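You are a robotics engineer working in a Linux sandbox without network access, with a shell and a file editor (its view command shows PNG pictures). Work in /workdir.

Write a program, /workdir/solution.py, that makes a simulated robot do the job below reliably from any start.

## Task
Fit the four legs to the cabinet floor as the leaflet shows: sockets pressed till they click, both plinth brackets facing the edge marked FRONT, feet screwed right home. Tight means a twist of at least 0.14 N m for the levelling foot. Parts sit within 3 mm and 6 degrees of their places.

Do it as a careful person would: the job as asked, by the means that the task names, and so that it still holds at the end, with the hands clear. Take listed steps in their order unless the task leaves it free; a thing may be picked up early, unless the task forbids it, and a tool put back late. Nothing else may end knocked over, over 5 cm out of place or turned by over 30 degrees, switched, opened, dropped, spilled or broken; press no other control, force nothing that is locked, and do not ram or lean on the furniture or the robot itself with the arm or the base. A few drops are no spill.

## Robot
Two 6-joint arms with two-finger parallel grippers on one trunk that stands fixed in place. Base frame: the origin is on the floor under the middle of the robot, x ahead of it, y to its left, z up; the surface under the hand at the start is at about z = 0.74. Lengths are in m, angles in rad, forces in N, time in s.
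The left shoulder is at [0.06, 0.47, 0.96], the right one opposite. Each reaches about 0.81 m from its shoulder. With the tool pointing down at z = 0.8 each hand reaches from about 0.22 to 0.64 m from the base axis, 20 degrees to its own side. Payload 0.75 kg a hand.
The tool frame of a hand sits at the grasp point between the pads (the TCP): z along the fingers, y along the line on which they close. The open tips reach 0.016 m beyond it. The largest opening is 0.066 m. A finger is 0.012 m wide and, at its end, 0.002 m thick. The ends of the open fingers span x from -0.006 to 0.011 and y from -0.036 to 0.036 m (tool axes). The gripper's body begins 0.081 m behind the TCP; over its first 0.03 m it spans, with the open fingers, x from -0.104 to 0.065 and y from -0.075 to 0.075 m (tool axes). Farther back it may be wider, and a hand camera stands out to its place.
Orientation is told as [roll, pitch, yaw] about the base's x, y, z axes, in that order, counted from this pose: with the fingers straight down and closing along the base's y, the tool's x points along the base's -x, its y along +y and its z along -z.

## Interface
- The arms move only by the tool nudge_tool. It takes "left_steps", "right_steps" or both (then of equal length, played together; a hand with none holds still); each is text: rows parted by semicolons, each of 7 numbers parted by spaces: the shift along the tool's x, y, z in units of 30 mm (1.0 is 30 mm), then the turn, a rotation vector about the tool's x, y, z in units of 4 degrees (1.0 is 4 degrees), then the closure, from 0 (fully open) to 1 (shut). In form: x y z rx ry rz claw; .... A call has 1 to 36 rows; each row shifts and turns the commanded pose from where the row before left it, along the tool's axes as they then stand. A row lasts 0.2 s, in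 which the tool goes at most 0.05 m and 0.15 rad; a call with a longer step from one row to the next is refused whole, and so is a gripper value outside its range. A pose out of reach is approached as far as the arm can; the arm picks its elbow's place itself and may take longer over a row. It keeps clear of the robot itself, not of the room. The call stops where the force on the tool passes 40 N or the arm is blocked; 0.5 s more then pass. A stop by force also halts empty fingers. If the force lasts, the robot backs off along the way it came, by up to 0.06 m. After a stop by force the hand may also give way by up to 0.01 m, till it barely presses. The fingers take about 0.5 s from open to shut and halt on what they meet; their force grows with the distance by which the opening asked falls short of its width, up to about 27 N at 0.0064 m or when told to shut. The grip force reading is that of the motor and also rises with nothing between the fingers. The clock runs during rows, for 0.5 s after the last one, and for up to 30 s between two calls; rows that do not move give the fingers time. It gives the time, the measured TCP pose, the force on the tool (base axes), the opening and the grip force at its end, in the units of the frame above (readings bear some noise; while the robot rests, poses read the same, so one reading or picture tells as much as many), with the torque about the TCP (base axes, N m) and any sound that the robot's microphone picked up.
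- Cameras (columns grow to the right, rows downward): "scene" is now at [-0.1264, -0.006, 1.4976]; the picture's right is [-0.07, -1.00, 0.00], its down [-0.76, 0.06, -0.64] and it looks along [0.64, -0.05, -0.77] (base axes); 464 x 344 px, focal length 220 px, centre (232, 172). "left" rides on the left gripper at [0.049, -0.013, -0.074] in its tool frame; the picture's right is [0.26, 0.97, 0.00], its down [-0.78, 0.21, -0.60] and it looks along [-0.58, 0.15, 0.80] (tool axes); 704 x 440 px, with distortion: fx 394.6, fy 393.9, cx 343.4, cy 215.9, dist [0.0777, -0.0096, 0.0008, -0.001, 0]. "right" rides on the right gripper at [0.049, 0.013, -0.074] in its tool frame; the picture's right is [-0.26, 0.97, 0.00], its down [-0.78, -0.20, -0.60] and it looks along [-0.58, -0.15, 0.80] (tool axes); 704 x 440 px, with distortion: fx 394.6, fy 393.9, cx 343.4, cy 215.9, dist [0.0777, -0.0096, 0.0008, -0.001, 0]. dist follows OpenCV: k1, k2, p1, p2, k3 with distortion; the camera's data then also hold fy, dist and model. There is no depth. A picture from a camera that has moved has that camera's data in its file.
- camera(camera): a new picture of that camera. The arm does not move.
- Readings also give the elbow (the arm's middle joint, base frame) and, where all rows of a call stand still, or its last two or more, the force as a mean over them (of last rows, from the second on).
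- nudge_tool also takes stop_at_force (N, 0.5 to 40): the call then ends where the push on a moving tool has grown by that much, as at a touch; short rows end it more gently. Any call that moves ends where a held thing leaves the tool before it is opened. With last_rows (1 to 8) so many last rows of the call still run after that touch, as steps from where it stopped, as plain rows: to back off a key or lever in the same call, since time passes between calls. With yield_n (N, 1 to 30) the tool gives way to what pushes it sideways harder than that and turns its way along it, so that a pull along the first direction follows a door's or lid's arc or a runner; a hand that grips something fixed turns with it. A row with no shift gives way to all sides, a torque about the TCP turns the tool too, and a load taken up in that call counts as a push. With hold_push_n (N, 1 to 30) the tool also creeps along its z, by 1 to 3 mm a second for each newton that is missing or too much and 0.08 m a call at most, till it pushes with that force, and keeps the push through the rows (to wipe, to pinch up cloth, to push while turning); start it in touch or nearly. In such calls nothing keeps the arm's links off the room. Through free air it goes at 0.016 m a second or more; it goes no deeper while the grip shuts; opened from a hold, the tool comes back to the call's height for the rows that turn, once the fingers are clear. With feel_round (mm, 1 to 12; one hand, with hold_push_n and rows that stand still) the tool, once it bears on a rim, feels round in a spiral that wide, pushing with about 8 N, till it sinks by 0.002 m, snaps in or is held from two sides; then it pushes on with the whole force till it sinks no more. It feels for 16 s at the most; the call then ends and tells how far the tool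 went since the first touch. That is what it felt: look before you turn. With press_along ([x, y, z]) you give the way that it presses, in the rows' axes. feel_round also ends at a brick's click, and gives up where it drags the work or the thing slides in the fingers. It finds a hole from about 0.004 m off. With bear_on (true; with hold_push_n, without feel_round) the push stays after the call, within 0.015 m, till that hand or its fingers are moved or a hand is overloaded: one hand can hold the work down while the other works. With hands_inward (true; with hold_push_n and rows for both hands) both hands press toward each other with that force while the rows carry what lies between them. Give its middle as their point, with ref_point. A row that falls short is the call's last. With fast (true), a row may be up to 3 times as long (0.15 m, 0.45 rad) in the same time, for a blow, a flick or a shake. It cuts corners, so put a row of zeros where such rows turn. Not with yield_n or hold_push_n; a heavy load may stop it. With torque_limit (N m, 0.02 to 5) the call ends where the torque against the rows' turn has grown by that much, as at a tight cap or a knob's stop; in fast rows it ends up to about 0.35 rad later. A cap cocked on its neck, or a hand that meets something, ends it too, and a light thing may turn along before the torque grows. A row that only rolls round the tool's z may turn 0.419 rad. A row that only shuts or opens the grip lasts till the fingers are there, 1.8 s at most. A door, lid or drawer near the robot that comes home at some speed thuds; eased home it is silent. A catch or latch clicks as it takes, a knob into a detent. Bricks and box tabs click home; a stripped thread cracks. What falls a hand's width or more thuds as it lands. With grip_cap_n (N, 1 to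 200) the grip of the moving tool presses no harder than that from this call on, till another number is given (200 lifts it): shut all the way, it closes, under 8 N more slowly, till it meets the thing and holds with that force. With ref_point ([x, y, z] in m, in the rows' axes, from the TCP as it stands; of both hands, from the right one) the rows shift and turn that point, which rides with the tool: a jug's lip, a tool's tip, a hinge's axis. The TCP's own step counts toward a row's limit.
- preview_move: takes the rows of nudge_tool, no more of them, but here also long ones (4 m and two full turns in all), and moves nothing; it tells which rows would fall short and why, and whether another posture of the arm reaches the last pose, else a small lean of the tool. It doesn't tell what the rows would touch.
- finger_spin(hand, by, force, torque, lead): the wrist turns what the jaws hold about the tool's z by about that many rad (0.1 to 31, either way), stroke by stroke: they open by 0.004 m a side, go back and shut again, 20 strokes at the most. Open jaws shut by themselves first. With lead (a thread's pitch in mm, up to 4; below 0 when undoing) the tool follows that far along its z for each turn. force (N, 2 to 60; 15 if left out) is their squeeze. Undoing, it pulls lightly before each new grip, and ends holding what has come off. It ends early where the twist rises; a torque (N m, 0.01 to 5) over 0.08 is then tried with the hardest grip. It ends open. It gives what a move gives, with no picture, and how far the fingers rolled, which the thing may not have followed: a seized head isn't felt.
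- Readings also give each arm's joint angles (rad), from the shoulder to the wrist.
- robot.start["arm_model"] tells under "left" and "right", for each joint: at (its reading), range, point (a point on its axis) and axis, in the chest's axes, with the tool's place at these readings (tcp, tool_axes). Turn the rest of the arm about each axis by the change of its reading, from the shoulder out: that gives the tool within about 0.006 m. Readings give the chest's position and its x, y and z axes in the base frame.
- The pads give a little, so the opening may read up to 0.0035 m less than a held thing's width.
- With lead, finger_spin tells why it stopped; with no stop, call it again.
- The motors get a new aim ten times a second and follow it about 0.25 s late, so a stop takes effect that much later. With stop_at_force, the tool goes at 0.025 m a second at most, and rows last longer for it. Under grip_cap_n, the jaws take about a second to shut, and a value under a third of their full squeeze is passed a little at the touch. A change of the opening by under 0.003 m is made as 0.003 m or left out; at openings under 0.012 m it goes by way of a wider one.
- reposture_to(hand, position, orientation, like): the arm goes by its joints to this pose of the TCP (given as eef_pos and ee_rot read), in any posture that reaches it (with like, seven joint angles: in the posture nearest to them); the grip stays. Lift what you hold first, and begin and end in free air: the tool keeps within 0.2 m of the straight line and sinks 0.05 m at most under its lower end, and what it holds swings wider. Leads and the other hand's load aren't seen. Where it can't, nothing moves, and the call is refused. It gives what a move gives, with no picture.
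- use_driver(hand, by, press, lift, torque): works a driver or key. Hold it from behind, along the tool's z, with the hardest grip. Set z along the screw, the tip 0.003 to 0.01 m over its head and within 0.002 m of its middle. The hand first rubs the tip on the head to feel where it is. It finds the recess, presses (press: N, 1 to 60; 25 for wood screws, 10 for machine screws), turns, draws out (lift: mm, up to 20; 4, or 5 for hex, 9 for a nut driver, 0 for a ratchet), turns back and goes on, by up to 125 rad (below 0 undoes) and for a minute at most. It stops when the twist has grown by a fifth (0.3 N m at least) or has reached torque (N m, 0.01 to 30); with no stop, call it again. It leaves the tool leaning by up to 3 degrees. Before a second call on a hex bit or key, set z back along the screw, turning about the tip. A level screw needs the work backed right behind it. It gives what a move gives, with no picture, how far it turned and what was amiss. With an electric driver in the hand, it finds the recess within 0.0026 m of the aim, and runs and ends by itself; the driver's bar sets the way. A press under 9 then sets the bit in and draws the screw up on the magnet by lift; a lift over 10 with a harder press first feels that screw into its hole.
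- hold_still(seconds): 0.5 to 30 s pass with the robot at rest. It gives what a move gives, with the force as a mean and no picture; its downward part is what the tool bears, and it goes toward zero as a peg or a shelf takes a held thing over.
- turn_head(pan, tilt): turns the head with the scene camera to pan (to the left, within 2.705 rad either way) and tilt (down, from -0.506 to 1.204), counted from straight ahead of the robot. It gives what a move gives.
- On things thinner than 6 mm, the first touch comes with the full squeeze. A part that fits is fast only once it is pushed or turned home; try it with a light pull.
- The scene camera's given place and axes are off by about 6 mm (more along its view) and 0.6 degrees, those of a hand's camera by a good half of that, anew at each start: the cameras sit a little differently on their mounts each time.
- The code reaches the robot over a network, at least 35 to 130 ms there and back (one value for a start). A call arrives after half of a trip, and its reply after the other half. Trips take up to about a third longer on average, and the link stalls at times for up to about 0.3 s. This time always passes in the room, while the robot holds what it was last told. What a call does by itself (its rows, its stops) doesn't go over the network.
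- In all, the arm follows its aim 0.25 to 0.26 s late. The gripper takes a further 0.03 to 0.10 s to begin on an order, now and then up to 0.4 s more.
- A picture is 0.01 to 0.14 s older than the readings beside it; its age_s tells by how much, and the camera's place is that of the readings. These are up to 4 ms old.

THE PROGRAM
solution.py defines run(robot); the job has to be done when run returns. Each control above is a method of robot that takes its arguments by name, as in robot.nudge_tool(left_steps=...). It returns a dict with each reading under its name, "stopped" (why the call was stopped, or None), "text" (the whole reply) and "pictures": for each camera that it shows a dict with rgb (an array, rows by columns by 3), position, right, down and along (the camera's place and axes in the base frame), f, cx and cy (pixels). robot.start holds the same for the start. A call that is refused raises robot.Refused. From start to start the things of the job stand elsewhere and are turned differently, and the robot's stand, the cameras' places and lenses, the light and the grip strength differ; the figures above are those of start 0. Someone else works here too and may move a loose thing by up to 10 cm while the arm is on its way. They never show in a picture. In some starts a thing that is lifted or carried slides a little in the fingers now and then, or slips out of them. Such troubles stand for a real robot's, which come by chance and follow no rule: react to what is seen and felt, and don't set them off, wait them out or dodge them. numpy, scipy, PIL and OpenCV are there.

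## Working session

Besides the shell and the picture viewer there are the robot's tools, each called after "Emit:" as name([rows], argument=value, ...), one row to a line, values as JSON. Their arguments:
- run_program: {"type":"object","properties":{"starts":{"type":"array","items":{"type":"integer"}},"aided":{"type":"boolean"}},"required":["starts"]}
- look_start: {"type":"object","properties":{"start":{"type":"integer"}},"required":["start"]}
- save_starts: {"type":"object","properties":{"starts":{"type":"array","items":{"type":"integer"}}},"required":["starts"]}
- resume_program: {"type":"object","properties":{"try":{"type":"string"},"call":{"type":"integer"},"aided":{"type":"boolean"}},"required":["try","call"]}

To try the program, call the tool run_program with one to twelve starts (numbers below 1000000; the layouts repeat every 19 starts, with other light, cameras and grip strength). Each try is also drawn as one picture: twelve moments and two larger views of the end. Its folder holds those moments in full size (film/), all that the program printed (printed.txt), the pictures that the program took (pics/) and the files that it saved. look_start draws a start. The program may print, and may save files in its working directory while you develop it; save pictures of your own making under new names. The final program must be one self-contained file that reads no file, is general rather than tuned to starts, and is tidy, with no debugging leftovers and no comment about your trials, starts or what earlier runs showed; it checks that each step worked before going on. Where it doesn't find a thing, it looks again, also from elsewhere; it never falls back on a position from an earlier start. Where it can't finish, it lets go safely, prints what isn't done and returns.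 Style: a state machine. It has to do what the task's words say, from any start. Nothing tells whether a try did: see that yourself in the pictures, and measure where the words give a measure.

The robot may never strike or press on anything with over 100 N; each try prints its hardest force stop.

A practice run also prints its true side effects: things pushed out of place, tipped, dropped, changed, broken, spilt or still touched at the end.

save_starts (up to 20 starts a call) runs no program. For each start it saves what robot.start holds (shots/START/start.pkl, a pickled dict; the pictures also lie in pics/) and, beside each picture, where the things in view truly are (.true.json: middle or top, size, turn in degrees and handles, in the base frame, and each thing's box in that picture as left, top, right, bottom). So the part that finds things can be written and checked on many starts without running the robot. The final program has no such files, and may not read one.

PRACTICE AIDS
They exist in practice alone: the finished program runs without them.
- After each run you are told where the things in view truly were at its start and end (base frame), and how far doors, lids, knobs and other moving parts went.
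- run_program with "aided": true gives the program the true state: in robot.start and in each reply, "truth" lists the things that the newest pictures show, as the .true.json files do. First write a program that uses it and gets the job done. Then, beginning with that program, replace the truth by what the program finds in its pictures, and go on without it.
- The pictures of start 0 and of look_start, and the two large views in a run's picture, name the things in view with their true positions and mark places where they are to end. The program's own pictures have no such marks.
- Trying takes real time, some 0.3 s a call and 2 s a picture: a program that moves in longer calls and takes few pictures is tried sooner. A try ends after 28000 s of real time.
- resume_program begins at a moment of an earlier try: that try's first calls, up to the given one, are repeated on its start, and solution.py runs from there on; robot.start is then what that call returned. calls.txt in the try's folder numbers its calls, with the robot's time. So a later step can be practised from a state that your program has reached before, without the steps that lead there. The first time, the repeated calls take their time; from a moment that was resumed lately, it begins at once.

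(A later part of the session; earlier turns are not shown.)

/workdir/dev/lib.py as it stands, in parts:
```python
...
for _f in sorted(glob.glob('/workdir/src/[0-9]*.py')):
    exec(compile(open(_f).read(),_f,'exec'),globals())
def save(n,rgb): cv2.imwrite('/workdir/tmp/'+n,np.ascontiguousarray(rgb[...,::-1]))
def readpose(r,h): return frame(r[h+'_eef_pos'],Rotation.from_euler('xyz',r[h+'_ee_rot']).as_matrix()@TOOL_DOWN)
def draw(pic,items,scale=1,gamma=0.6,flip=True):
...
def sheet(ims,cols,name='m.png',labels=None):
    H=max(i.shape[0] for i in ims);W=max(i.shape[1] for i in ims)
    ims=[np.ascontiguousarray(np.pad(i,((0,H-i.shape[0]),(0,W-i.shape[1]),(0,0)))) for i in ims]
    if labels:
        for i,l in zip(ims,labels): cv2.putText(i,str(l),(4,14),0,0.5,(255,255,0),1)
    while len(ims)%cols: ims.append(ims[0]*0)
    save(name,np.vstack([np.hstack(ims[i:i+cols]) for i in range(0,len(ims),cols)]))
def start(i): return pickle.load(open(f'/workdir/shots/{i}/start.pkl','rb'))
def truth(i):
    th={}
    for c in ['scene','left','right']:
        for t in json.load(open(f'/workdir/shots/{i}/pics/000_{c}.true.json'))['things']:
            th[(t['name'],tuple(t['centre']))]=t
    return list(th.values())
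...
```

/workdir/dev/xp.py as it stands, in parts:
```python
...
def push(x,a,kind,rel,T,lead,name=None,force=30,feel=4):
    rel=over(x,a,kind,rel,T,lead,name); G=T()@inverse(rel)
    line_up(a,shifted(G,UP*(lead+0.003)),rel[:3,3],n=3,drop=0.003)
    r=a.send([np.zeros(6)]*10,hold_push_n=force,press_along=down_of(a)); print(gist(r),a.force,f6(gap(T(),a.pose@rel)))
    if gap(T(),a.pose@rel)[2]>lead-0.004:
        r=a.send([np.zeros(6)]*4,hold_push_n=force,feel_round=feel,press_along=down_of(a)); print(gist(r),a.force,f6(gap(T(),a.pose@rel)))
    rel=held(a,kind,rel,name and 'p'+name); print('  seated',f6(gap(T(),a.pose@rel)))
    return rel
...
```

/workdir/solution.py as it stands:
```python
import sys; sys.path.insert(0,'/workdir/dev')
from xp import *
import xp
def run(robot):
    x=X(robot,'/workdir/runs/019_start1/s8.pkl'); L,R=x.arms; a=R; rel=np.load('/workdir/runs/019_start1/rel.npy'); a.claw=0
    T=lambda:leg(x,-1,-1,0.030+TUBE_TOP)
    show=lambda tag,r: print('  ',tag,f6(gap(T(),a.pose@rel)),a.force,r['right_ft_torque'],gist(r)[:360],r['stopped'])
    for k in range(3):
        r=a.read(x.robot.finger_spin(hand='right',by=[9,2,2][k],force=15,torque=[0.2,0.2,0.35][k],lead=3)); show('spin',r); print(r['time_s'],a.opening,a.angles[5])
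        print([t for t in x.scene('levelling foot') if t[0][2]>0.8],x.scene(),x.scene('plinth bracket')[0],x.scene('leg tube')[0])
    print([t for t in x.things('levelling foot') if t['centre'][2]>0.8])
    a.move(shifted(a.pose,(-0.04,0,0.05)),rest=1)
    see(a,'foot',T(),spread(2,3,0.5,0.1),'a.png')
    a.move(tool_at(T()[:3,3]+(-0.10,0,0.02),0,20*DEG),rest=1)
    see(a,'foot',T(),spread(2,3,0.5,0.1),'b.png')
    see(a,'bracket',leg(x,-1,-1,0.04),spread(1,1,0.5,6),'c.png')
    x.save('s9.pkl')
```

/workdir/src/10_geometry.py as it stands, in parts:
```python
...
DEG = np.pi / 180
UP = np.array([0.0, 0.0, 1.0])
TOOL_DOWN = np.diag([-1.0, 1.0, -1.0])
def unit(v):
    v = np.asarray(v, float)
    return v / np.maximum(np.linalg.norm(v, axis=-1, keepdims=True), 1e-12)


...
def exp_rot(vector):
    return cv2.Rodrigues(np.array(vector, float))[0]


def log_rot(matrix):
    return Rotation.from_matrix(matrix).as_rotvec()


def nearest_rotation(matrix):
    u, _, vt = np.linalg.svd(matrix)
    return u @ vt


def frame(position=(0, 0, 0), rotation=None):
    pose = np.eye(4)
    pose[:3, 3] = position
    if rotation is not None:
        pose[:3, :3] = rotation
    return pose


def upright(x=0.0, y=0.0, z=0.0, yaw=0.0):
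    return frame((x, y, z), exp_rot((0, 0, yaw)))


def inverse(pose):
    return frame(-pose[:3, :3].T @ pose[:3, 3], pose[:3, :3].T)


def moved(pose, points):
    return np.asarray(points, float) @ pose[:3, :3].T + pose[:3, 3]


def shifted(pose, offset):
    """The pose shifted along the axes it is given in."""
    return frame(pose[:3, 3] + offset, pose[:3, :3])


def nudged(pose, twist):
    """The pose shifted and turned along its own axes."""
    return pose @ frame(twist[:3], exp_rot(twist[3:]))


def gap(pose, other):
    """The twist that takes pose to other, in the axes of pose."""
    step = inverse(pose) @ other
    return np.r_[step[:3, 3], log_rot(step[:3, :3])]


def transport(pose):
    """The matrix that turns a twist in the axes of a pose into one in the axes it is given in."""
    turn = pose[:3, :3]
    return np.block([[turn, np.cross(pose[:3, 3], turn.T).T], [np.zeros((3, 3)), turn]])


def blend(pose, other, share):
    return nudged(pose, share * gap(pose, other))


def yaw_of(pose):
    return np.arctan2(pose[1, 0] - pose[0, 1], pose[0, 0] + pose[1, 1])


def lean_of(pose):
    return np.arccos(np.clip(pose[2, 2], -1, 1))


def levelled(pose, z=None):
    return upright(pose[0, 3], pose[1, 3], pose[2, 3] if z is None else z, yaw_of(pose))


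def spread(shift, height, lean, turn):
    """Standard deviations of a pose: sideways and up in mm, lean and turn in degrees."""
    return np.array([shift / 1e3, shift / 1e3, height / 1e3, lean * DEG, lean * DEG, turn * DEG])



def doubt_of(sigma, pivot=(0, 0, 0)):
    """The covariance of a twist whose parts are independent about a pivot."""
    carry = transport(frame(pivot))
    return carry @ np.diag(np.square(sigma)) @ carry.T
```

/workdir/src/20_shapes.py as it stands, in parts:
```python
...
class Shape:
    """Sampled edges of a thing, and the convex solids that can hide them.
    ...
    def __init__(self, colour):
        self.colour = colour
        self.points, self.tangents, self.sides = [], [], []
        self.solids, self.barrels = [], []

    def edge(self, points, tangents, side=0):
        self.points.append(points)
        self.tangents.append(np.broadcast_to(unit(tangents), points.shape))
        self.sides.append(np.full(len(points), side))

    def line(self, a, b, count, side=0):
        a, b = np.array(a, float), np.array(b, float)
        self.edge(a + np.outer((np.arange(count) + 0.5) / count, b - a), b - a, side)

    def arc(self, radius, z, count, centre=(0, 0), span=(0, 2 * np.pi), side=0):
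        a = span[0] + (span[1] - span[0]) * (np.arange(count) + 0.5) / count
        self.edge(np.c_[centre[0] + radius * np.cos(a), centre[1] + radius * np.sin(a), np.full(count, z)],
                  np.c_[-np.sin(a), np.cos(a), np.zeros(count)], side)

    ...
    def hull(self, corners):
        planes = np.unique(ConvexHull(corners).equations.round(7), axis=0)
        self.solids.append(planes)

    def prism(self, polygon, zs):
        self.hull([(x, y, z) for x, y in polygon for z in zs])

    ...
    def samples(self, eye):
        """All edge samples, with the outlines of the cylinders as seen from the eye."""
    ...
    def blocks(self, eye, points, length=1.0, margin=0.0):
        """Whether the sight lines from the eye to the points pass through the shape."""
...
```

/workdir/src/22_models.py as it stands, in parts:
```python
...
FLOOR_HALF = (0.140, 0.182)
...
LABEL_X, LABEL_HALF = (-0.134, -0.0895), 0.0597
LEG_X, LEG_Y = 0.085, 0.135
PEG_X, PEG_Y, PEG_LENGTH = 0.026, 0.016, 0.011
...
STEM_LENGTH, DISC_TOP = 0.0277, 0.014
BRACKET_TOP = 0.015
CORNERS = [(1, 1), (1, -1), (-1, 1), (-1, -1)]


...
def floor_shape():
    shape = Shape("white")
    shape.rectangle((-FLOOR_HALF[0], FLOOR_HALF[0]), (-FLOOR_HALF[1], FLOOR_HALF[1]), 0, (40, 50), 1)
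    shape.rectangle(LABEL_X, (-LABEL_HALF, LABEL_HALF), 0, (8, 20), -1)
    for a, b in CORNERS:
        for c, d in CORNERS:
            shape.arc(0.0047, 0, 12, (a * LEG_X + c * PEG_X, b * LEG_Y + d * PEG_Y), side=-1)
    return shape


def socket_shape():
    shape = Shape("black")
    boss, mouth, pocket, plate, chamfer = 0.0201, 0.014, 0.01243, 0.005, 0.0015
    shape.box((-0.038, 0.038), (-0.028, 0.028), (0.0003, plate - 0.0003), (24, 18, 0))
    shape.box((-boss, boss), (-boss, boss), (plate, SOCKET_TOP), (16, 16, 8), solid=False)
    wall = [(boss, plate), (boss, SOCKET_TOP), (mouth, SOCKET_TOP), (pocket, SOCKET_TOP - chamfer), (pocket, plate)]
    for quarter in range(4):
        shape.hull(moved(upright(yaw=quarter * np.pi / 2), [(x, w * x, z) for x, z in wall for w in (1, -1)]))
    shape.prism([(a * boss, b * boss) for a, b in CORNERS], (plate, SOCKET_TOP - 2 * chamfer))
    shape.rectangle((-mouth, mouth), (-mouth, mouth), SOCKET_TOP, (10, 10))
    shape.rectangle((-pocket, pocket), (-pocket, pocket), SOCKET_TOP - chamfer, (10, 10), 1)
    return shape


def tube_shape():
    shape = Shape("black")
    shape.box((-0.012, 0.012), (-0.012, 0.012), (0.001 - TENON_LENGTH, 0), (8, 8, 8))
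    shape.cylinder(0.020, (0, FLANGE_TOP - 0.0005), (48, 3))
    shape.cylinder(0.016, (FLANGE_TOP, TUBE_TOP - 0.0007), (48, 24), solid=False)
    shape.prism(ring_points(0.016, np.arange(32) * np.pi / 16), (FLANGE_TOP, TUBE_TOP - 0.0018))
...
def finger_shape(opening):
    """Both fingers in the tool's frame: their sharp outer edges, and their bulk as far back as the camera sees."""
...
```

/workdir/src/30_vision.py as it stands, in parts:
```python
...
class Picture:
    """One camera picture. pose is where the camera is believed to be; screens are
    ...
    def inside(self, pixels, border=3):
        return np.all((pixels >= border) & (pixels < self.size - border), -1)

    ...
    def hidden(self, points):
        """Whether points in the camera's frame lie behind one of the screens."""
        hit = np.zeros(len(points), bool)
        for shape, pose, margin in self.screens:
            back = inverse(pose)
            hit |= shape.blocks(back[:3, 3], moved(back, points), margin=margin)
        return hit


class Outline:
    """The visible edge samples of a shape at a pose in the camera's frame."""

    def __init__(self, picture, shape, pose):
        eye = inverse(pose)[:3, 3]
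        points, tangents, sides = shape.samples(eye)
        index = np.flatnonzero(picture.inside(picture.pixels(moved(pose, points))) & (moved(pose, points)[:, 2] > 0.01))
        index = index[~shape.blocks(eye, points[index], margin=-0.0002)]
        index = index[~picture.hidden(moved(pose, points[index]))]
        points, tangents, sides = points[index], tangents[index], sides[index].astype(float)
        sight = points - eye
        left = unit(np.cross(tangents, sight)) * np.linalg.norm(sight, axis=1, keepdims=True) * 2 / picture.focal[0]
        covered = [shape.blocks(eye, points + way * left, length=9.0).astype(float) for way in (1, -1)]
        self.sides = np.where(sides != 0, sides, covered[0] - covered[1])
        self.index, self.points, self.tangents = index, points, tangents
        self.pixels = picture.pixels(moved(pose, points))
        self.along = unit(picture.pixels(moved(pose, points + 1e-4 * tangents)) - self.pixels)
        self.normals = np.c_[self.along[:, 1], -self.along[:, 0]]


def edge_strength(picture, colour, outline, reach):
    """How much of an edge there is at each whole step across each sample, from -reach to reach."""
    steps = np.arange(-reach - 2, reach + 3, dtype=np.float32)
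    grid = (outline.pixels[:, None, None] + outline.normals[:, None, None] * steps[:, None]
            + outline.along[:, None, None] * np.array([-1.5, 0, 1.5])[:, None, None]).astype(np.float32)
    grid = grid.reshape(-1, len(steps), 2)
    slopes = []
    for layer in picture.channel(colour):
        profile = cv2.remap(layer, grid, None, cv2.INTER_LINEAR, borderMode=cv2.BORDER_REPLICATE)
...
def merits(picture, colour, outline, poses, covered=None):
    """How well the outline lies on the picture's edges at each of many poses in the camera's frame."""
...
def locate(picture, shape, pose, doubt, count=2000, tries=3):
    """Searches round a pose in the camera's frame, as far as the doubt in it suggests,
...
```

```bash
cd /workdir && cp -r src tmp/src_old && python3 - <<'E'
import re
def sub(path,old,new):
    s=open(path).read(); assert s.count(old)==1,(path,old,s.count(old)); open(path,'w').write(s.replace(old,new))
sub('src/10_geometry.py',"turn * DEG])\n\n\n\n","turn * DEG])\n\n\n")
sub('src/20_shapes.py',"        self.solids, self.barrels = [], []\n","        self.solids, self.corners, self.barrels = [], [], []\n")
sub('src/20_shapes.py',"        self.solids.append(planes)\n","        self.solids.append(planes)\n        self.corners.append(np.array(corners))\n")
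sub('src/22_models.py',"""            shape.arc(0.0047, 0, 12, (a * LEG_X + c * PEG_X, b * LEG_Y + d * PEG_Y), side=-1)
    return shape
""","""            shape.arc(0.0047, 0, 12, (a * LEG_X + c * PEG_X, b * LEG_Y + d * PEG_Y), side=-1)
    shape.corners.append(np.array([(a * FLOOR_HALF[0], b * FLOOR_HALF[1], 0) for a, b in CORNERS]))
    return shape


def leaflet_shape():
    \"\"\"The card that leans back on the table; its frame lies in the middle of its lower edge.\"\"\"
    shape = Shape("white")
    half, rise = np.array([0, 0.212, 0]), 0.304 * np.array([np.sin(33 * DEG), 0, np.cos(33 * DEG)])
    outline = [half, -half, rise - half, rise + half]
    for i in range(4):
        shape.line(outline[i], outline[(i + 1) % 4], 25, 1)
    for k in range(12):
        shape.corners.append(np.array([w * half + (k + step) / 12 * rise for w in (1, -1) for step in (0, 1)]))
    return shape


def pocket_shape():
    \"\"\"The piece of the rack round one of its pockets.\"\"\"
    shape = Shape("wood")
    shape.prism([(0.04 * a, 0.04 * b) for a, b in CORNERS], (0, RACK_TOP))
    return shape
""")
sub('src/22_models.py',"BRACKET_TOP = 0.015\n","BRACKET_TOP = 0.015\nRACK_TOP = 0.028\n")
sub('src/30_vision.py',"""        return hit


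class Outline:
    \"\"\"The visible edge samples of a shape at a pose in the camera's frame.\"\"\"

    def __init__(self, picture, shape, pose):
        eye = inverse(pose)[:3, 3]
        points, tangents, sides = shape.samples(eye)
        index = np.flatnonzero(picture.inside(picture.pixels(moved(pose, points))) & (moved(pose, points)[:, 2] > 0.01))
        index = index[~shape.blocks(eye, points[index], margin=-0.0002)]
        index = index[~picture.hidden(moved(pose, points[index]))]
""","""        return hit

    def covered(self):
        \"\"\"A half-size mask of what the screens hide.\"\"\"
        grid = np.stack(np.meshgrid(np.arange(4, self.size[0], 8), np.arange(4, self.size[1], 8)), -1)
        rays = np.c_[(grid.reshape(-1, 2) - self.centre) / self.focal, np.ones(grid.size // 2)]
        mask = self.hidden(0.15 * rays).reshape(grid.shape[:2]).astype(np.uint8)
        return cv2.dilate(cv2.resize(mask, tuple(self.size // 2), interpolation=cv2.INTER_NEAREST), np.ones((7, 7))) > 0

    def spots(self, mask, z, step, within=2.0):
        \"\"\"The points of a level grid over the table that show within a half-size mask.\"\"\"
        grid = np.mgrid[0.18:0.92:step, -0.66:0.66:step].reshape(2, -1).T
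        points = moved(inverse(self.pose), np.c_[grid, np.full(len(grid), z)])
        pixels = self.pixels(points)
        index = np.flatnonzero(self.inside(pixels) & (points[:, 2] > 0.05) & (np.linalg.norm(points, axis=1) < within))
        x, y = (pixels[index] / 2).astype(int).T
        return grid[index[mask[y, x]]]


class Outline:
    \"\"\"The visible edge samples of a shape at a pose in the camera's frame. A whole
    outline keeps those that lie outside the picture or behind its screens.\"\"\"

    def __init__(self, picture, shape, pose, whole=False):
        eye = inverse(pose)[:3, 3]
        points, tangents, sides = shape.samples(eye)
        placed = moved(pose, points)
        index = np.flatnonzero((placed[:, 2] > 0.01) & (whole | picture.inside(picture.pixels(placed))))
        index = index[~shape.blocks(eye, points[index], margin=-0.0002)]
        index = index if whole else index[~picture.hidden(placed[index])]
""")
open('src/30_vision.py','a').write('''

def detect(picture, shape, rest, spots, yaws, apart, most):
    """The likeliest poses of a shape that lies in its resting pose at one of the spots, turned by one of the yaws."""
    view, covered = inverse(picture.pose), picture.covered()
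    tiles = np.floor(spots / (4 * apart))
    ratings, poses = [np.zeros(0)], [np.zeros((0, 4, 4))]
    for tile in np.unique(tiles, axis=0):
        here = spots[np.all(tiles == tile, 1)]
        for k, yaw in enumerate(yaws):
            middle = upright(*here.mean(0), 0, yaw) @ rest
            if k % 3 == 0:
                outline = Outline(picture, shape, view @ middle, whole=True)
            poses.append(np.tile(middle, (len(here), 1, 1)))
            poses[-1][:, :2, 3] += here - here.mean(0)
            ratings.append(merits(picture, shape.colour, outline, view @ poses[-1], covered))
    ratings, poses, finds = np.concatenate(ratings), np.concatenate(poses), []
    while len(finds) < most and ratings.max(initial=0) > 0.25:
        finds.append(poses[ratings.argmax()])
        ratings[np.linalg.norm(poses[:, :2, 3] - finds[-1][:2, 3], axis=1) < apart] = 0
    return finds
''')
E
cat > src/40_arm.py <<'E'
# ----------------------------------------------------------------------------
# One arm: its true pose, and moves that allow for its sag and friction
# ----------------------------------------------------------------------------

JOINTS = [0, 1, 3, 4, 5, 6]
FULL_OPENING = 0.066
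SAG = np.array([0, -21, -6, 0, 0, 0]) / 1e3
PLAY = np.array([4.5, 12, 3, 2, 4, 3]) / 1e3
STIFFNESS = np.array([65, 215, 215, 31, 60, 20])
# Joint offsets, tool twist, give of four joints under gravity, and the shoulder's twist.
ERROR_SIGMA = np.r_[np.array([1.5, 1, 1, 3.5, 2.5, 3]) * DEG, spread(0.7, 1.5, 0.2, 0.2),
                    [0.02, 0.03, 0.03, 0.04], spread(1.5, 1.5, 0.3, 0.3)]
STILL = np.zeros(6)


def screws(axes, pivots, point):
    """Columns of the shift and turn at a point for unit turns about the axes."""
    return np.vstack([np.cross(axes, point - pivots).T, axes.T])


def split(pose, other):
    """The way between two poses as rows that the robot accepts."""
    way = gap(pose, other)
    count = int(max(np.linalg.norm(way[:3]) / 0.049, np.linalg.norm(way[3:]) / 0.147)) + 1
    stops = [blend(pose, other, k / count) for k in range(count + 1)]
    return [gap(a, b) for a, b in zip(stops, stops[1:])]


class Arm:
    """Poses are those of the true tool. goal holds the joint angles that the last row was to
    reach, aim what the motors were told for that, and slack the part of it that friction takes."""

    def __init__(self, robot, side):
        self.robot, self.side = robot, side
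        self.sign = 1 if side == "left" else -1
        model, chest = robot.start["arm_model"][side], np.array(robot.start["chest position"])
        self.zero = np.array(model["at"])[JOINTS]
        self.limits = np.array(model["range"])[JOINTS].T
        self.pivots = np.array(model["point"])[JOINTS] + chest
        self.axes = unit(np.array(model["axis"])[JOINTS])
        self.tip = frame(model["tcp"] + chest, nearest_rotation(np.array(model["tool_axes"]).T))
        self.shoulder = self.pivots[1]
        self.span = np.linalg.norm(np.diff(self.pivots[[1, 2, 4]], axis=0), axis=1).sum()
        self.hand_length = np.linalg.norm(self.tip[:3, 3] - self.pivots[4])
        self.drawn_mount = self.mount = inverse(self.tip) @ Picture(robot.start["pictures"][side]).pose
        self.errors = np.zeros(len(ERROR_SIGMA))
        self.slack = np.zeros(6)
        self.claw = 0.0
        self.clicks = 0
        self.read(robot.start)
        self.anchor()

    # Kinematics

    def chain(self, angles):
        """The tool's pose as it is read, and each joint's pivot and axis, at these angles."""
        pose, pivots, axes = np.eye(4), np.empty((6, 3)), np.empty((6, 3))
        for j in range(6):
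            pivots[j], axes[j] = moved(pose, self.pivots[j]), pose[:3, :3] @ self.axes[j]
            turn = exp_rot(self.axes[j] * (angles[j] - self.zero[j]))
            pose = pose @ frame(self.pivots[j] - turn @ self.pivots[j], turn)
        return pose @ self.tip, pivots, axes

    def levers(self, angles):
        """How gravity bears on the second to fifth joint."""
        pose, pivots, axes = self.chain(angles)
        arms = np.array([(pivots[2] + pivots[4]) / 2, pivots[4], pose[:3, 3], pose[:3, 3]]) - pivots[1:5]
        return arms[:, 0] * axes[1:5, 1] - arms[:, 1] * axes[1:5, 0]

    def true_chain(self, angles):
        offsets = self.errors[:6] + np.r_[0, self.levers(angles) * self.errors[12:16], 0]
        pose, pivots, axes = self.chain(angles + offsets)
        stand = nudged(frame(self.shoulder), self.errors[16:]) @ frame(-self.shoulder)
        return stand @ nudged(pose, self.errors[6:12]), moved(stand, pivots), axes @ stand[:3, :3].T

    def error_slopes(self, angles):
        """The tool's pose, and how it shifts and turns in the base's axes with each error."""
        pose, pivots, axes = self.true_chain(angles)
        joints = screws(axes, pivots, pose[:3, 3])
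        stand = np.c_[np.eye(6)[:, :3], screws(np.eye(3), self.shoulder, pose[:3, 3])]
        return pose, np.c_[joints, np.kron(np.eye(2), pose[:3, :3]), joints[:, 1:5] * self.levers(angles), stand]

    def solve(self, target, angles, chain):
        """The joint angles near the given ones that bring the chain closest to the target."""
        for _ in range(40):
            pose, pivots, axes = chain(angles)
            miss = np.r_[target[:3, 3] - pose[:3, 3], log_rot(target[:3, :3] @ pose[:3, :3].T)]
            if np.abs(miss).max() < 2e-5:
                break
            slopes = screws(axes, pivots, pose[:3, 3])
            step = np.linalg.solve(slopes.T @ slopes + 2e-5 * np.eye(6), slopes.T @ miss)
            angles = np.clip(angles + step * min(1, 0.3 / np.abs(step).max()), *self.limits)
        return angles

    def wrist(self, poses):
        """The way from the shoulder to the wrist with the tool at these poses."""
        return poses[..., :3, 3] - self.hand_length * poses[..., :3, 2] - self.shoulder

    def posture(self, pose):
        """The joint angles for a pose, with the wrist wound up the least."""
        wrist = self.wrist(pose)
        plain = np.r_[self.axes[0, 2] * np.arctan2(wrist[1], wrist[0]), self.zero[1:3], 0, self.zero[4], 0]
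        return self.solve(pose, plain, self.true_chain)

    def within_reach(self, pose, share=0.98):
        """The pose, drawn in toward the shoulder if it needs more than that share of the arm's span."""
        wrist = self.wrist(pose)
        excess = np.hypot(*wrist[:2]) - np.sqrt((share * self.span) ** 2 - wrist[2] ** 2)
        return shifted(pose, -max(excess, 0) * unit(wrist * (1, 1, 0)))

    @property
    def pose(self):
        return self.true_chain(self.angles)[0]

    # Moves

    def read(self, reply):
        side = self.side
        turn = Rotation.from_euler("xyz", reply[side + "_ee_rot"]).as_matrix() @ TOOL_DOWN
        angles = np.array(reply[side + "_joint angles"])[JOINTS]
        self.angles = self.solve(frame(reply[side + "_eef_pos"], turn), angles, self.chain)
        self.opening = reply[side + "_opening"]
        self.force = np.array(reply[side + "_wrist_force"])
        self.listen(reply)
        if "commanded pose" in reply["text"]:
            self.slack = -SAG
            self.anchor()
        return reply

    def listen(self, reply):
        sounds = " ".join(line for line in reply["text"].splitlines() if line.startswith("heard"))
        self.clicks += "snap" in sounds or "click" in sounds

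    def anchor(self):
        """Takes the motors' aim to lie just as far from the joints as sag and slack explain."""
        self.goal, self.aim = self.angles, self.angles + SAG + self.slack

    def rows_to(self, target, push=0.0):
        """The rows that carry the motors' aim on to the target, and beyond it for a downward push."""
        goal = self.solve(target, self.goal, self.true_chain)
        self.slack = np.clip(self.slack + 5 * (goal - self.goal), -PLAY, PLAY)
        pose, pivots, axes = self.chain(goal)
        aim = goal + SAG + self.slack - push * screws(axes, pivots, pose[:3, 3])[2] / STIFFNESS
        rows = split(self.chain(self.aim)[0], self.chain(aim)[0])
        self.goal, self.aim = goal, aim
        return rows

    def steps(self, rows):
        values = [(*row[:3] / 0.03, *row[3:] / (4 * DEG), self.claw) for row in rows]
        return {self.side + "_steps": "; ".join(" ".join("%.5f" % value for value in row) for row in values)}

    def send(self, rows, **options):
        """Plays the rows and tells whether they ran to their end."""
        for first in range(0, len(rows), 36):
            if self.read(self.robot.nudge_tool(**self.steps(rows[first:first + 36]), **options))["stopped"]:
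                return False
        return True

    def follow(self, *targets, speed=0.2):
        """Goes on from the last goal through the targets in straight lines."""
        pose, rows = self.true_chain(self.goal)[0], []
        for target in targets:
            way = gap(pose, target)
            count = int(max(np.linalg.norm(way[:3]) / (0.2 * speed), np.linalg.norm(way[3:]) / 0.13)) + 1
            for k in range(count):
                rows += self.rows_to(blend(pose, target, (k + 1) / count))
            pose = target
        return self.send(rows + [STILL])

    def move(self, *targets, speed=0.2):
        """Goes through the targets from where the free tool truly is, which makes up for earlier misses."""
        self.anchor()
        return self.follow(*targets, speed=speed)

    def press(self, target, push):
        """Bears down at the target with about that force."""
        rows = self.rows_to(target, push)
        return self.send([row / 2 for row in rows for _ in range(2)] + [STILL])

    def line_up(self, target, point, heights, within):
        """Comes down toward the target by the given heights, till a point of the tool stands right above it."""
        for step, height in enumerate(heights):
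            self.move(shifted(target, height * UP))
            aside = np.linalg.norm((moved(self.pose, point) - moved(target, point))[:2])
            askew = np.linalg.norm(gap(self.pose, target)[3:])
            log("line_up", step, round(aside * 1e3, 1), round(askew / DEG, 2), round((self.pose[2, 3] - target[2, 3] - height) * 1e3, 1))  #dbg
            if step > 0 and aside < within and askew < within * 800 * DEG:
                return True
        return aside < 3 * within

    def grip(self, opening):
        self.claw = float(np.clip(1 - opening / FULL_OPENING, 0, 1))
        self.send([STILL] * 2)

    # The hand's camera

    def look(self):
        reply = self.robot.camera(camera=self.side)
        self.listen(reply)
        picture = Picture(reply["pictures"][self.side])
        self.angles = self.solve(picture.pose @ inverse(self.drawn_mount), self.angles, self.chain)
        picture.pose = self.pose @ self.mount
        picture.screens = [(finger_shape(self.opening), inverse(self.mount), 0.0007)]
        return picture

    def find_mount(self):
        """Learns where the camera sits on the hand from the fingers' edges in its picture."""
        picture = self.look()
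        picture.screens = []
        doubt = doubt_of(spread(3.5, 4, 0.2, 0.2))
        fit = locate(picture, finger_shape(self.opening), inverse(self.drawn_mount), doubt, count=5000)
        log("mount", self.side, round(fit.match, 2), f6(gap(self.drawn_mount, inverse(fit.pose))))  #dbg
        if fit.match > 0.6:
            self.mount = inverse(fit.pose)
        return fit.match > 0.6


def move_together(paths):
    """Takes each arm through its own list of poses, all in step and in short rows."""
    rows = {}
    for arm, path in paths.items():
        rows[arm] = [np.sum(arm.rows_to(pose), 0) for pose in path] + [STILL]
    for first in range(0, len(rows[arm]), 36):
        steps = {key: text for arm in paths for key, text in arm.steps(rows[arm][first:first + 36]).items()}
        reply = arm.robot.nudge_tool(**steps)
        for arm in paths:
            arm.read(reply)
        if reply["stopped"]:
            break
E
cat > src/45_survey.py <<'E'
# ----------------------------------------------------------------------------
# Calibration of both arms on the cabinet floor, whose place is tracked with them
# ----------------------------------------------------------------------------

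class Survey:
    """Least squares over the sightings of the floor. The unknowns are the errors of
    both arms, then the floor's x, y, z and yaw."""

    def __init__(self, arms, floor):
        self.arms = arms
        self.state = np.r_[np.zeros(2 * len(ERROR_SIGMA)), floor[:3, 3], yaw_of(floor)]
        self.covariance = np.diag(np.r_[ERROR_SIGMA, ERROR_SIGMA, 0, 0, 0.01, 0] ** 2)
        self.loosen(15, 3)

    @property
    def floor(self):
        return upright(*self.state[-4:])

    def loosen(self, shift, turn, expected=None):
        """Allows for the floor having moved by about so many mm and degrees, from the expected pose if one is given."""
        if expected is not None:
            self.state[[-4, -3, -1]] = *expected[:2, 3], yaw_of(expected)
        self.covariance[[-4, -3, -1], [-4, -3, -1]] += np.square([shift / 1e3, shift / 1e3, turn * DEG])
        self.prior, self.stiffness, self.sightings = self.state.copy(), np.linalg.inv(self.covariance), []

    def slopes(self, arm, angles):
        """The floor's expected pose in the camera's frame, and its twist for each unknown."""
        tool, rates = arm.error_slopes(angles)
        floor, own = self.floor, self.arms.index(arm) * len(ERROR_SIGMA) + np.arange(len(ERROR_SIGMA))
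        table = np.zeros((6, len(self.state)))
        table[:3, own] = -rates[:3] - np.cross(rates[3:].T, floor[:3, 3] - tool[:3, 3]).T
        table[3:, own] = -rates[3:]
        table[[0, 1, 2, 5], [-4, -3, -2, -1]] = 1
        return inverse(tool @ arm.mount) @ floor, np.kron(np.eye(2), floor[:3, :3].T) @ table

    def sight(self, arm, picture, least=30):
        """Looks for the floor in the arm's newest picture and learns from it."""
        pose, table = self.slopes(arm, arm.angles)
        doubt = table @ self.covariance @ table.T
        count = 8000 if np.trace(doubt[:3, :3]) > 1e-4 else 500
        fit = locate(picture, FLOOR, pose, 2 * doubt + doubt_of(spread(1, 1, 0.3, 0.3)), count)
        log("sight", arm.side, round(fit.match, 2), int(fit.support), f6(gap(inverse(pose) @ inverse(arm.mount), inverse(fit.pose) @ inverse(arm.mount))))  #dbg
        shot(picture, "floor", [(FLOOR, fit.pose)])  #dbg
        if fit.match < 0.6 or fit.support < least:
            return False
        at_tool = transport(inverse(fit.pose) @ inverse(arm.mount))
        noise = at_tool @ np.diag(spread(0.5, 0.5, 0.12, 0.12) ** 2) @ at_tool.T
        weight = np.linalg.inv(np.linalg.inv(fit.information + np.eye(6)) + noise)
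        self.sightings.append((arm, arm.angles, fit.pose, weight))
        for robust in (False, False, True):
            self.update(robust)
        picture.pose = arm.pose @ arm.mount
        return True

    def update(self, robust):
        normal, pull = self.stiffness.copy(), self.stiffness @ (self.prior - self.state)
        for arm, angles, seen, weight in self.sightings:
            pose, table = self.slopes(arm, angles)
            miss = gap(pose, seen)
            trust = 1 / (1 + miss @ weight @ miss / 15) if robust else 1.0
            normal += trust * table.T @ weight @ table
            pull += trust * table.T @ weight @ miss
        self.covariance = np.linalg.inv(normal)
        self.state = self.state + self.covariance @ pull
        self.arms[0].errors, self.arms[1].errors = self.state[:-4].reshape(2, -1)
E
cat >> src/22_models.py <<'E'


FLOOR, LEAFLET, POCKET = floor_shape(), leaflet_shape(), pocket_shape()
E
cat > src/00_head.py <<'E'
"""Fits the four legs to the cabinet floor: sockets, tubes, plinth brackets, then feet.

The hand cameras measure everything against edge models of the parts. The floor itself
serves to calibrate the arms, and is drawn nearer for the legs that are out of reach.
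"""

import cv2
import numpy as np
from scipy.spatial import ConvexHull
from scipy.spatial.transform import Rotation
E
cat > dev/debug.py <<'E'
# development-only helpers, prepended to dev builds
import time, pickle, os, traceback
np.set_printoptions(precision=4,suppress=True,linewidth=200)
_LOG=[None]; _N=[0]; _SHOTS=[True]
def f6(t): return np.round(np.asarray(t)*np.r_[[1e3]*3,[1/DEG]*3],1).tolist()
def xyz(p): return [round(p[0,3],4),round(p[1,3],4),round(p[2,3],4),round(yaw_of(p)/DEG,1),round(lean_of(p)/DEG,1)]
def log(*a):
    if _LOG[0] is not None:
        _LOG[0].write(' '.join(str(x) for x in a).replace('np.float64','')+'\n'); _LOG[0].flush()
def shot(pic,tag,items):
    if _LOG[0] is None or not _SHOTS[0]: return
    im=(255*(pic.rgb/255.)**0.6).astype(np.uint8)
    for shape,pose in items:
        o=Outline(pic,shape,pose)
        for p,s in zip(o.pixels,o.sides): cv2.circle(im,(int(p[0]*16),int(p[1]*16)),12,(255,0,0) if s else (0,255,255),-1,cv2.LINE_AA,4)
    k=0
    while os.path.exists('v%03d_%s%s.jpg'%(_N[0],tag,k or '')): k+=1
    cv2.imwrite('v%03d_%s%s.jpg'%(_N[0],tag,k or ''),im[::-1,::-1,::-1] if pic.size[0]>500 else im[...,::-1])
def keep(tag,obj):
    if _LOG[0] is not None: pickle.dump(obj,open('k%03d_%s.pkl'%(_N[0],tag),'wb'))
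def plain(pic): return dict(rgb=pic.rgb.astype(np.uint8),focal=pic.focal,centre=pic.centre,dist=pic.dist,pose=pic.pose)
class Tap:
    def __init__(s,robot):
        s.r=robot; s.start=robot.start; s.Refused=robot.Refused; s.truth=robot.start.get('truth'); s.t0=time.time()
        _LOG[0]=open('log.txt','w'); cv2.setNumThreads(1)
    def __getattr__(s,name):
        def call(**k):
            t=time.time(); r=getattr(s.r,name)(**k); _N[0]+=1
            if r.get('truth'): s.truth=r['truth']
            extra=[l for l in r['text'].split('\n') if not any(l.startswith(x) for x in ('left_','right_','time_s','chest','head pan','truth','stops so far')) and 'joints allow' not in l]
            a=' '.join('%s=%s'%(x,v if not x.endswith('steps') else len(v.split(';'))) for x,v in k.items())
            h='left' if 'left_steps' in k or k.get('hand')=='left' else 'right'
            if name=='camera': log('#%d'%_N[0],'cam',a,[l for l in extra if l.startswith('heard')] or '')
            else: log('#%d'%_N[0],'t=%s/%d/%d'%(r.get('time_s'),time.time()-s.t0,time.process_time()),name[:6],a,*[r.get(h+x) for x in('_eef_pos','_wrist_force','_opening')],' '.join(extra)[:300])
            return r
        return call
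E
cat > build.py <<'E'
"""build.py [dev|final] [extra file]"""
import sys, glob
mode=sys.argv[1]; parts=[]
for f in sorted(glob.glob('/workdir/src/[0-9]*.py')):
    lines=open(f).read().rstrip('\n').split('\n')
    if mode=='final': lines=[l for l in lines if not l.rstrip().endswith('#dbg')]
    parts.append('\n'.join(lines))
    if mode=='dev' and f.endswith('10_geometry.py'): parts.append(open('/workdir/dev/debug.py').read())
if len(sys.argv)>2: parts.append(open(sys.argv[2]).read())
text='\n\n\n'.join(parts)+'\n'
compile(text,'solution.py','exec'); open('/workdir/solution.py','w').write(text); print(mode,len(text.split('\n')),'lines')
E
python3 - <<'E'
s=open('/workdir/dev/lib.py').read()
s=s.replace("""    exec(compile(open(_f).read(),_f,'exec'),globals())
""","""    exec(compile(open(_f).read(),_f,'exec'),globals())
    if _f.endswith('10_geometry.py'): exec(open('/workdir/dev/debug.py').read(),globals())
""")
s+='''
def revive(d):
    p=Picture(dict(rgb=d['rgb'],f=d['focal'][0],fy=d['focal'][1],cx=d['centre'][0],cy=d['centre'][1],dist=d['dist'],position=d['pose'][:3,3],right=d['pose'][:3,0],down=d['pose'][:3,1],along=d['pose'][:3,2]))
    return p
'''
open('/workdir/dev/lib.py','w').write(s)
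E
cat > tmp/t1.py <<'E'
import sys; sys.path.insert(0,'dev')
from lib import *
def find_floor(picture):
    r, g, b = cv2.resize(picture.rgb, tuple(picture.size // 2), interpolation=cv2.INTER_AREA).transpose(2, 0, 1)
    blue = cv2.dilate((b > 1.25 * r + 10).astype(np.uint8), np.ones((3, 3))) > 0
    top = 0.758
    poses = detect(picture, FLOOR, frame((-np.mean(LABEL_X), 0, top)), picture.spots(blue, top, 0.012), np.arange(0, 360, 5) * DEG, 0.05, 4)
    fits = [locate(picture, FLOOR, inverse(picture.pose) @ p, doubt_of(spread(10, 6, 0.6, 3)), 300,1) for p in poses]
    return sorted(fits,key=lambda f:-f.support)
ims=[]
for i in range(19):
    pic=Picture(start(i)['pictures']['scene']); t=time.time(); fs=find_floor(pic); dt=time.time()-t
    b=[t for t in truth(i) if t['name']=='cabinet floor'][0]; W=upright(*b['centre'][:2],0.758,(b['yaw']+90)*DEG)
    P=pic.pose@fs[0].pose
    t=time.time()
    spots=pic.spots(np.ones(pic.size[::-1]//2,bool),0.74,0.015); spots=spots[(spots[:,0]>0.55)&(abs(spots[:,1])<0.3)]
    ps=detect(pic,LEAFLET,frame((0,0,0.74)),spots,np.arange(-24,25,4)*DEG,0.05,4)
    ls=sorted([locate(pic,LEAFLET,inverse(pic.pose)@p,doubt_of(spread(10,6,2,3)),300,1) for p in ps],key=lambda f:-f.support)
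    print(i,'%.1f'%dt,[(round(f.match,2),int(f.support)) for f in fs],f6(gap(W,P)),'| %.1f'%(time.time()-t),[(round(f.match,2),int(f.support)) for f in ls],xyz(pic.pose@ls[0].pose))
    ims.append(draw(pic,[(FLOOR,fs[0].pose),(LEAFLET,ls[0].pose)],flip=False,gamma=1)[:260,80:400])
sheet(ims,5)
E
python3 tmp/t1.py | sed 's/np.float64//g'
```

```text
0 0.3 [((0.88), 377), ((0.55), 234), ((0.54), 232), ((0.25), 105)] [-6.3, 7.8, -5.6, -0.1, -0.2, -0.2] | 0.3 [((0.73), 72), ((0.68), 68), ((0.67), 67), ((0.43), 43)] [(0.6903), (-0.0113), (0.7376), (-3.4), (1.7)]
1 0.5 [((0.96), 410), ((0.39), 166), ((0.32), 137), ((0.32), 135)] [-10.4, 17.1, 5.6, 0.4, -0.2, 0.9] | 0.4 [((0.97), 96), ((0.9), 90), ((0.63), 62), ((0.55), 54)] [(0.781), (0.0757), (0.7442), (-5.9), (3.0)]
2 0.3 [((0.61), 260), ((0.33), 142), ((0.33), 141)] [-2.5, -0.2, 9.5, 0.1, -0.7, -0.5] | 0.4 [((0.91), 90), ((0.8), 80), ((0.6), 60), ((0.59), 59)] [(0.8119), (-0.0346), (0.7496), (-2.0), (3.1)]
3 0.3 [((0.64), 272), ((0.63), 271), ((0.36), 152), ((0.3), 128)] [5.0, -7.8, 9.5, -0.5, -0.9, -0.0] | 0.4 [((0.67), 66), ((0.56), 55), ((0.53), 52), ((0.45), 44)] [(0.8385), (0.0633), (0.7396), (3.9), (1.5)]
4 0.3 [((0.74), 317), ((0.45), 194), ((0.39), 165)] [-0.7, 4.7, 2.2, -0.1, -0.5, 0.5] | 0.4 [((0.82), 81), ((0.8), 79), ((0.79), 78), ((0.54), 53)] [(0.7622), (-0.0018), (0.7431), (-1.0), (2.5)]
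5 0.4 [((0.88), 375), ((0.88), 375), ((0.54), 230), ((0.23), 96)] [-4.4, 5.5, 1.8, -0.2, -0.3, -0.2] | 0.4 [((0.76), 76), ((0.65), 65), ((0.64), 63), ((0.58), 57)] [(0.748), (-0.1078), (0.743), (3.4), (1.4)]
6 0.5 [((0.73), 313), ((0.47), 200), ((0.38), 161), ((0.23), 97)] [-2.4, 9.3, -2.8, -0.0, -0.0, 0.2] | 0.4 [((0.8), 79), ((0.57), 56), ((0.54), 54), ((0.46), 45)] [(0.7962), (0.0773), (0.7403), (-5.7), (1.1)]
7 0.4 [((0.64), 272), ((0.63), 271), ((0.31), 134), ((0.31), 133)] [4.3, -8.5, 12.6, 0.0, -0.7, -0.3] | 0.4 [((0.81), 80), ((0.69), 68), ((0.64), 63), ((0.58), 57)] [(0.7889), (-0.087), (0.7505), (-11.8), (2.9)]
8 0.4 [((0.65), 276), ((0.64), 275), ((0.34), 147), ((0.34), 145)] [-0.7, 8.1, 14.5, -0.2, -0.9, -0.8] | 0.4 [((0.81), 80), ((0.76), 75), ((0.65), 65), ((0.6), 60)] [(0.7143), (0.0016), (0.757), (-1.5), (3.5)]
9 0.3 [((0.76), 324), ((0.5), 215), ((0.41), 176)] [-6.3, -2.5, 10.6, -0.2, -0.7, 0.9] | 0.4 [((0.77), 76), ((0.59), 59), ((0.5), 50), ((0.47), 47)] [(0.8108), (-0.0394), (0.7497), (-1.7), (3.8)]
10 0.3 [((0.86), 369), ((0.58), 247), ((0.37), 158)] [-1.9, 1.6, 0.2, 0.0, -0.4, 0.6] | 0.4 [((0.91), 91), ((0.83), 82), ((0.72), 71), ((0.65), 64)] [(0.7752), (0.056), (0.7419), (-0.8), (1.9)]
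11 0.3 [((0.87), 371), ((0.51), 218), ((0.39), 168)] [8.9, -4.8, 2.4, -0.3, -0.6, 0.4] | 0.4 [((0.94), 93), ((0.92), 91), ((0.69), 69), ((0.58), 57)] [(0.7879), (-0.0491), (0.7447), (5.6), (2.1)]
12 0.3 [((0.97), 416), ((0.59), 253), ((0.37), 159)] [4.9, -2.8, 3.5, 0.1, -0.6, -0.2] | 0.4 [((0.44), 43), ((0.41), 40), ((0.36), 36), ((0.32), 31)] [(0.7228), (-0.1392), (0.7393), (5.9), (0.9)]
13 0.4 [((0.88), 377), ((0.59), 250), ((0.4), 170), ((0.3), 129)] [-17.0, 11.6, 0.6, -0.2, 0.2, -0.1] | 0.4 [((0.75), 75), ((0.59), 59), ((0.55), 55), ((0.43), 43)] [(0.731), (0.0433), (0.7411), (-3.5), (0.9)]
14 0.3 [((0.65), 278), ((0.42), 181), ((0.38), 162), ((0.25), 105)] [-3.4, 7.9, 6.0, -0.1, -0.4, -0.2] | 0.4 [((0.8), 80), ((0.74), 73), ((0.61), 60), ((0.58), 57)] [(0.7362), (0.0956), (0.7519), (8.9), (2.1)]
15 0.4 [((0.89), 380), ((0.55), 234), ((0.51), 219), ((0.23), 97)] [-6.9, -2.8, -0.5, -0.3, -0.2, -0.5] | 0.4 [((0.73), 73), ((0.54), 53), ((0.44), 43), ((0.4), 39)] [(0.7565), (0.1173), (0.7391), (-11.8), (1.9)]
16 0.3 [((0.61), 262), ((0.38), 164), ((0.37), 157), ((0.29), 123)] [2.2, -2.1, 16.5, -0.4, -0.8, -0.2] | 0.4 [((0.7), 70), ((0.58), 57), ((0.58), 57), ((0.56), 55)] [(0.821), (-0.0009), (0.7476), (4.3), (2.0)]
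17 0.4 [((0.8), 340), ((0.35), 150), ((0.34), 146), ((0.32), 138)] [-6.6, 14.6, 6.4, 0.4, -0.7, 0.6] | 0.4 [((0.91), 90), ((0.89), 89), ((0.63), 63), ((0.54), 54)] [(0.754), (-0.025), (0.7468), (3.5), (2.4)]
18 0.4 [((0.61), 261), ((0.61), 261), ((0.37), 159), ((0.23), 98)] [-1.5, 12.8, -0.2, 0.5, -0.2, 0.3] | 0.4 [((0.79), 79), ((0.73), 72), ((0.55), 55), ((0.46), 46)] [(0.7977), (0.1), (0.741), (-5.6), (1.8)]
```

View /workdir/tmp/m.png

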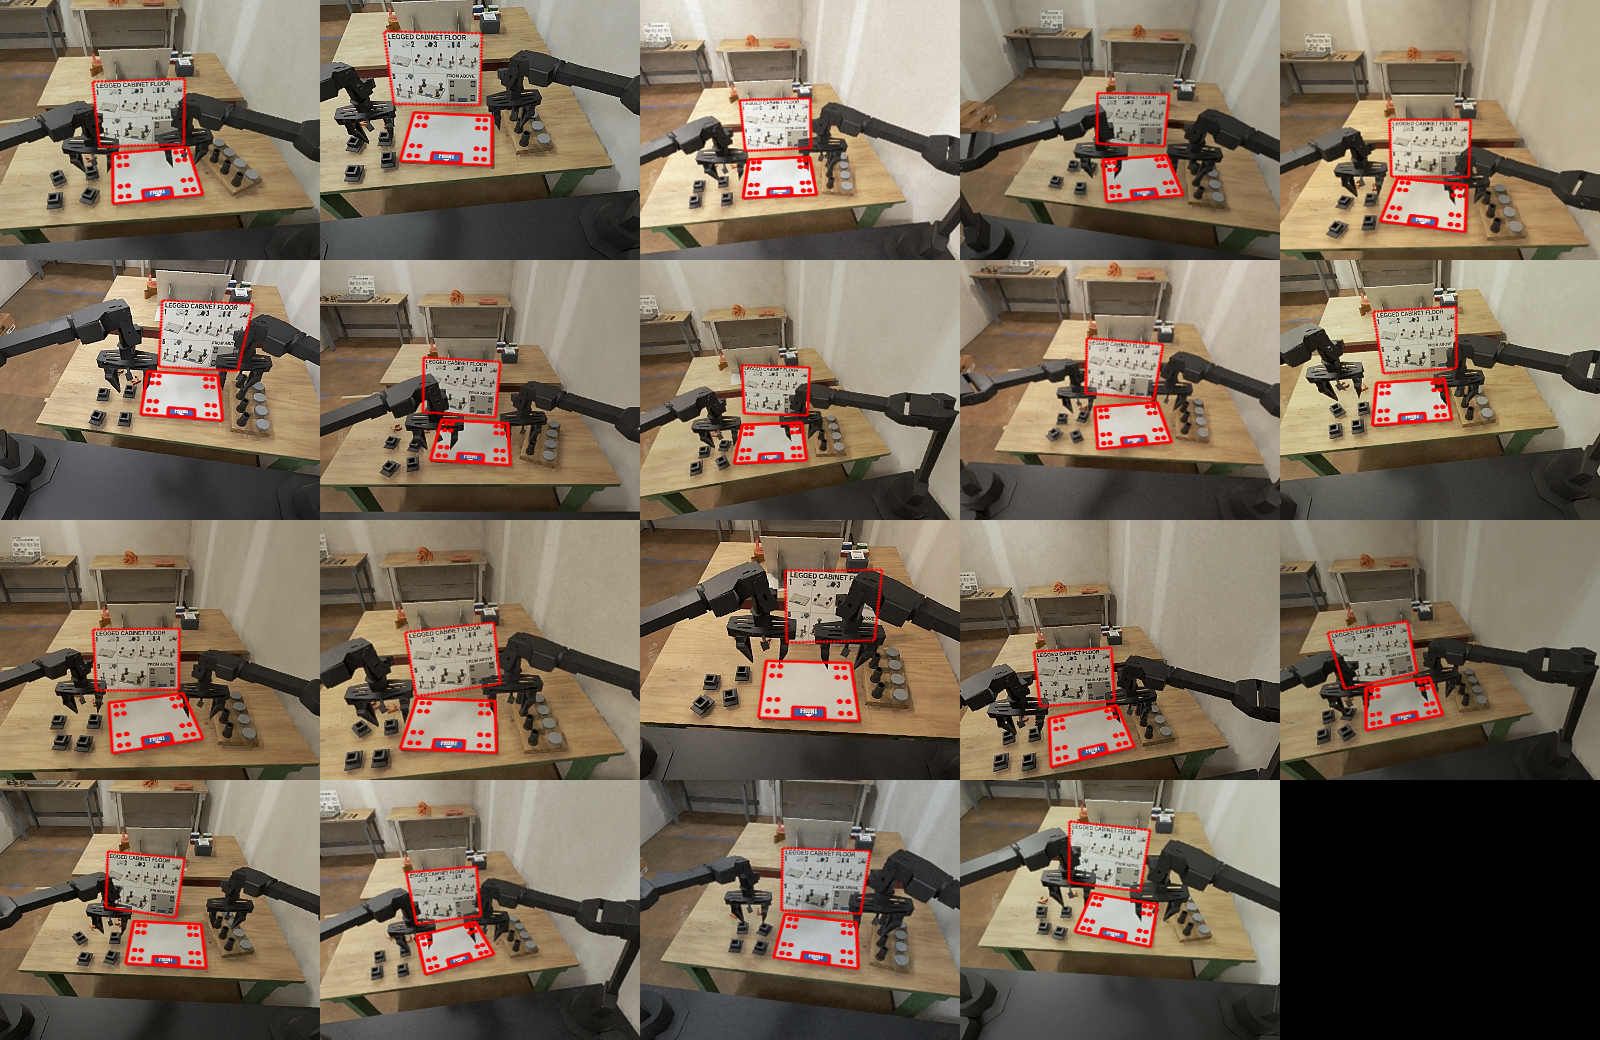

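```bash
cd /workdir && cat > tmp/scan.py <<'E'
def tool_at(position, yaw=0.0, tilt=0.0):
    return frame(position, exp_rot((0, 0, yaw)) @ exp_rot((0, -tilt, 0)) @ TOOL_DOWN)
def run(robot):
    robot=Tap(robot); arms=[Arm(robot,'left'),Arm(robot,'right')]
    for a in arms: a.move(tool_at((0.28,a.sign*0.36,0.98)))
    picture=Picture(robot.camera(camera='scene')['pictures']['scene']); keep('scene',(plain(picture),robot.truth))
    r, g, b = cv2.resize(picture.rgb, tuple(picture.size // 2), interpolation=cv2.INTER_AREA).transpose(2, 0, 1)
    blue = cv2.dilate((b > 1.25 * r + 10).astype(np.uint8), np.ones((3, 3))) > 0
    top = 0.758
    poses = detect(picture, FLOOR, frame((-np.mean(LABEL_X), 0, top)), picture.spots(blue, top, 0.012), np.arange(0, 360, 5) * DEG, 0.05, 4)
    fit = max([locate(picture, FLOOR, inverse(picture.pose) @ p, doubt_of(spread(10, 6, 0.6, 3)), 300,1) for p in poses],key=lambda f:f.support)
    S=Survey(arms,levelled(picture.pose@fit.pose,top)); log('floor',fit.match,xyz(S.floor))
    for a in arms:
        w=a.sign
        for k,(p,yaw,tilt) in enumerate((((-0.20,0.11,0.20),-10,0),((-0.15,0.1,0.13),-35,0),((-0.12,0.13,0.10),-10,18),((-0.15,0.04,0.10),25,0),((-0.05,0.14,0.12),-65,10))):
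            a.move(a.within_reach(tool_at(S.floor[:3,3]+np.array(p)*(1,w,1),w*yaw*DEG,tilt*DEG),0.95))
            if k==0: a.find_mount()
            S.sight(a,a.look())
        for x in (0.51,0.38,0.25):
            a.move(tool_at((x,w*0.31,0.96)))
            pic=a.look(); keep('scan',(plain(pic),a.side,a.mount,S.floor,robot.truth))
    log('floor',xyz(S.floor))
E
python3 build.py dev tmp/scan.py
```

```text
dev 943 lines
```

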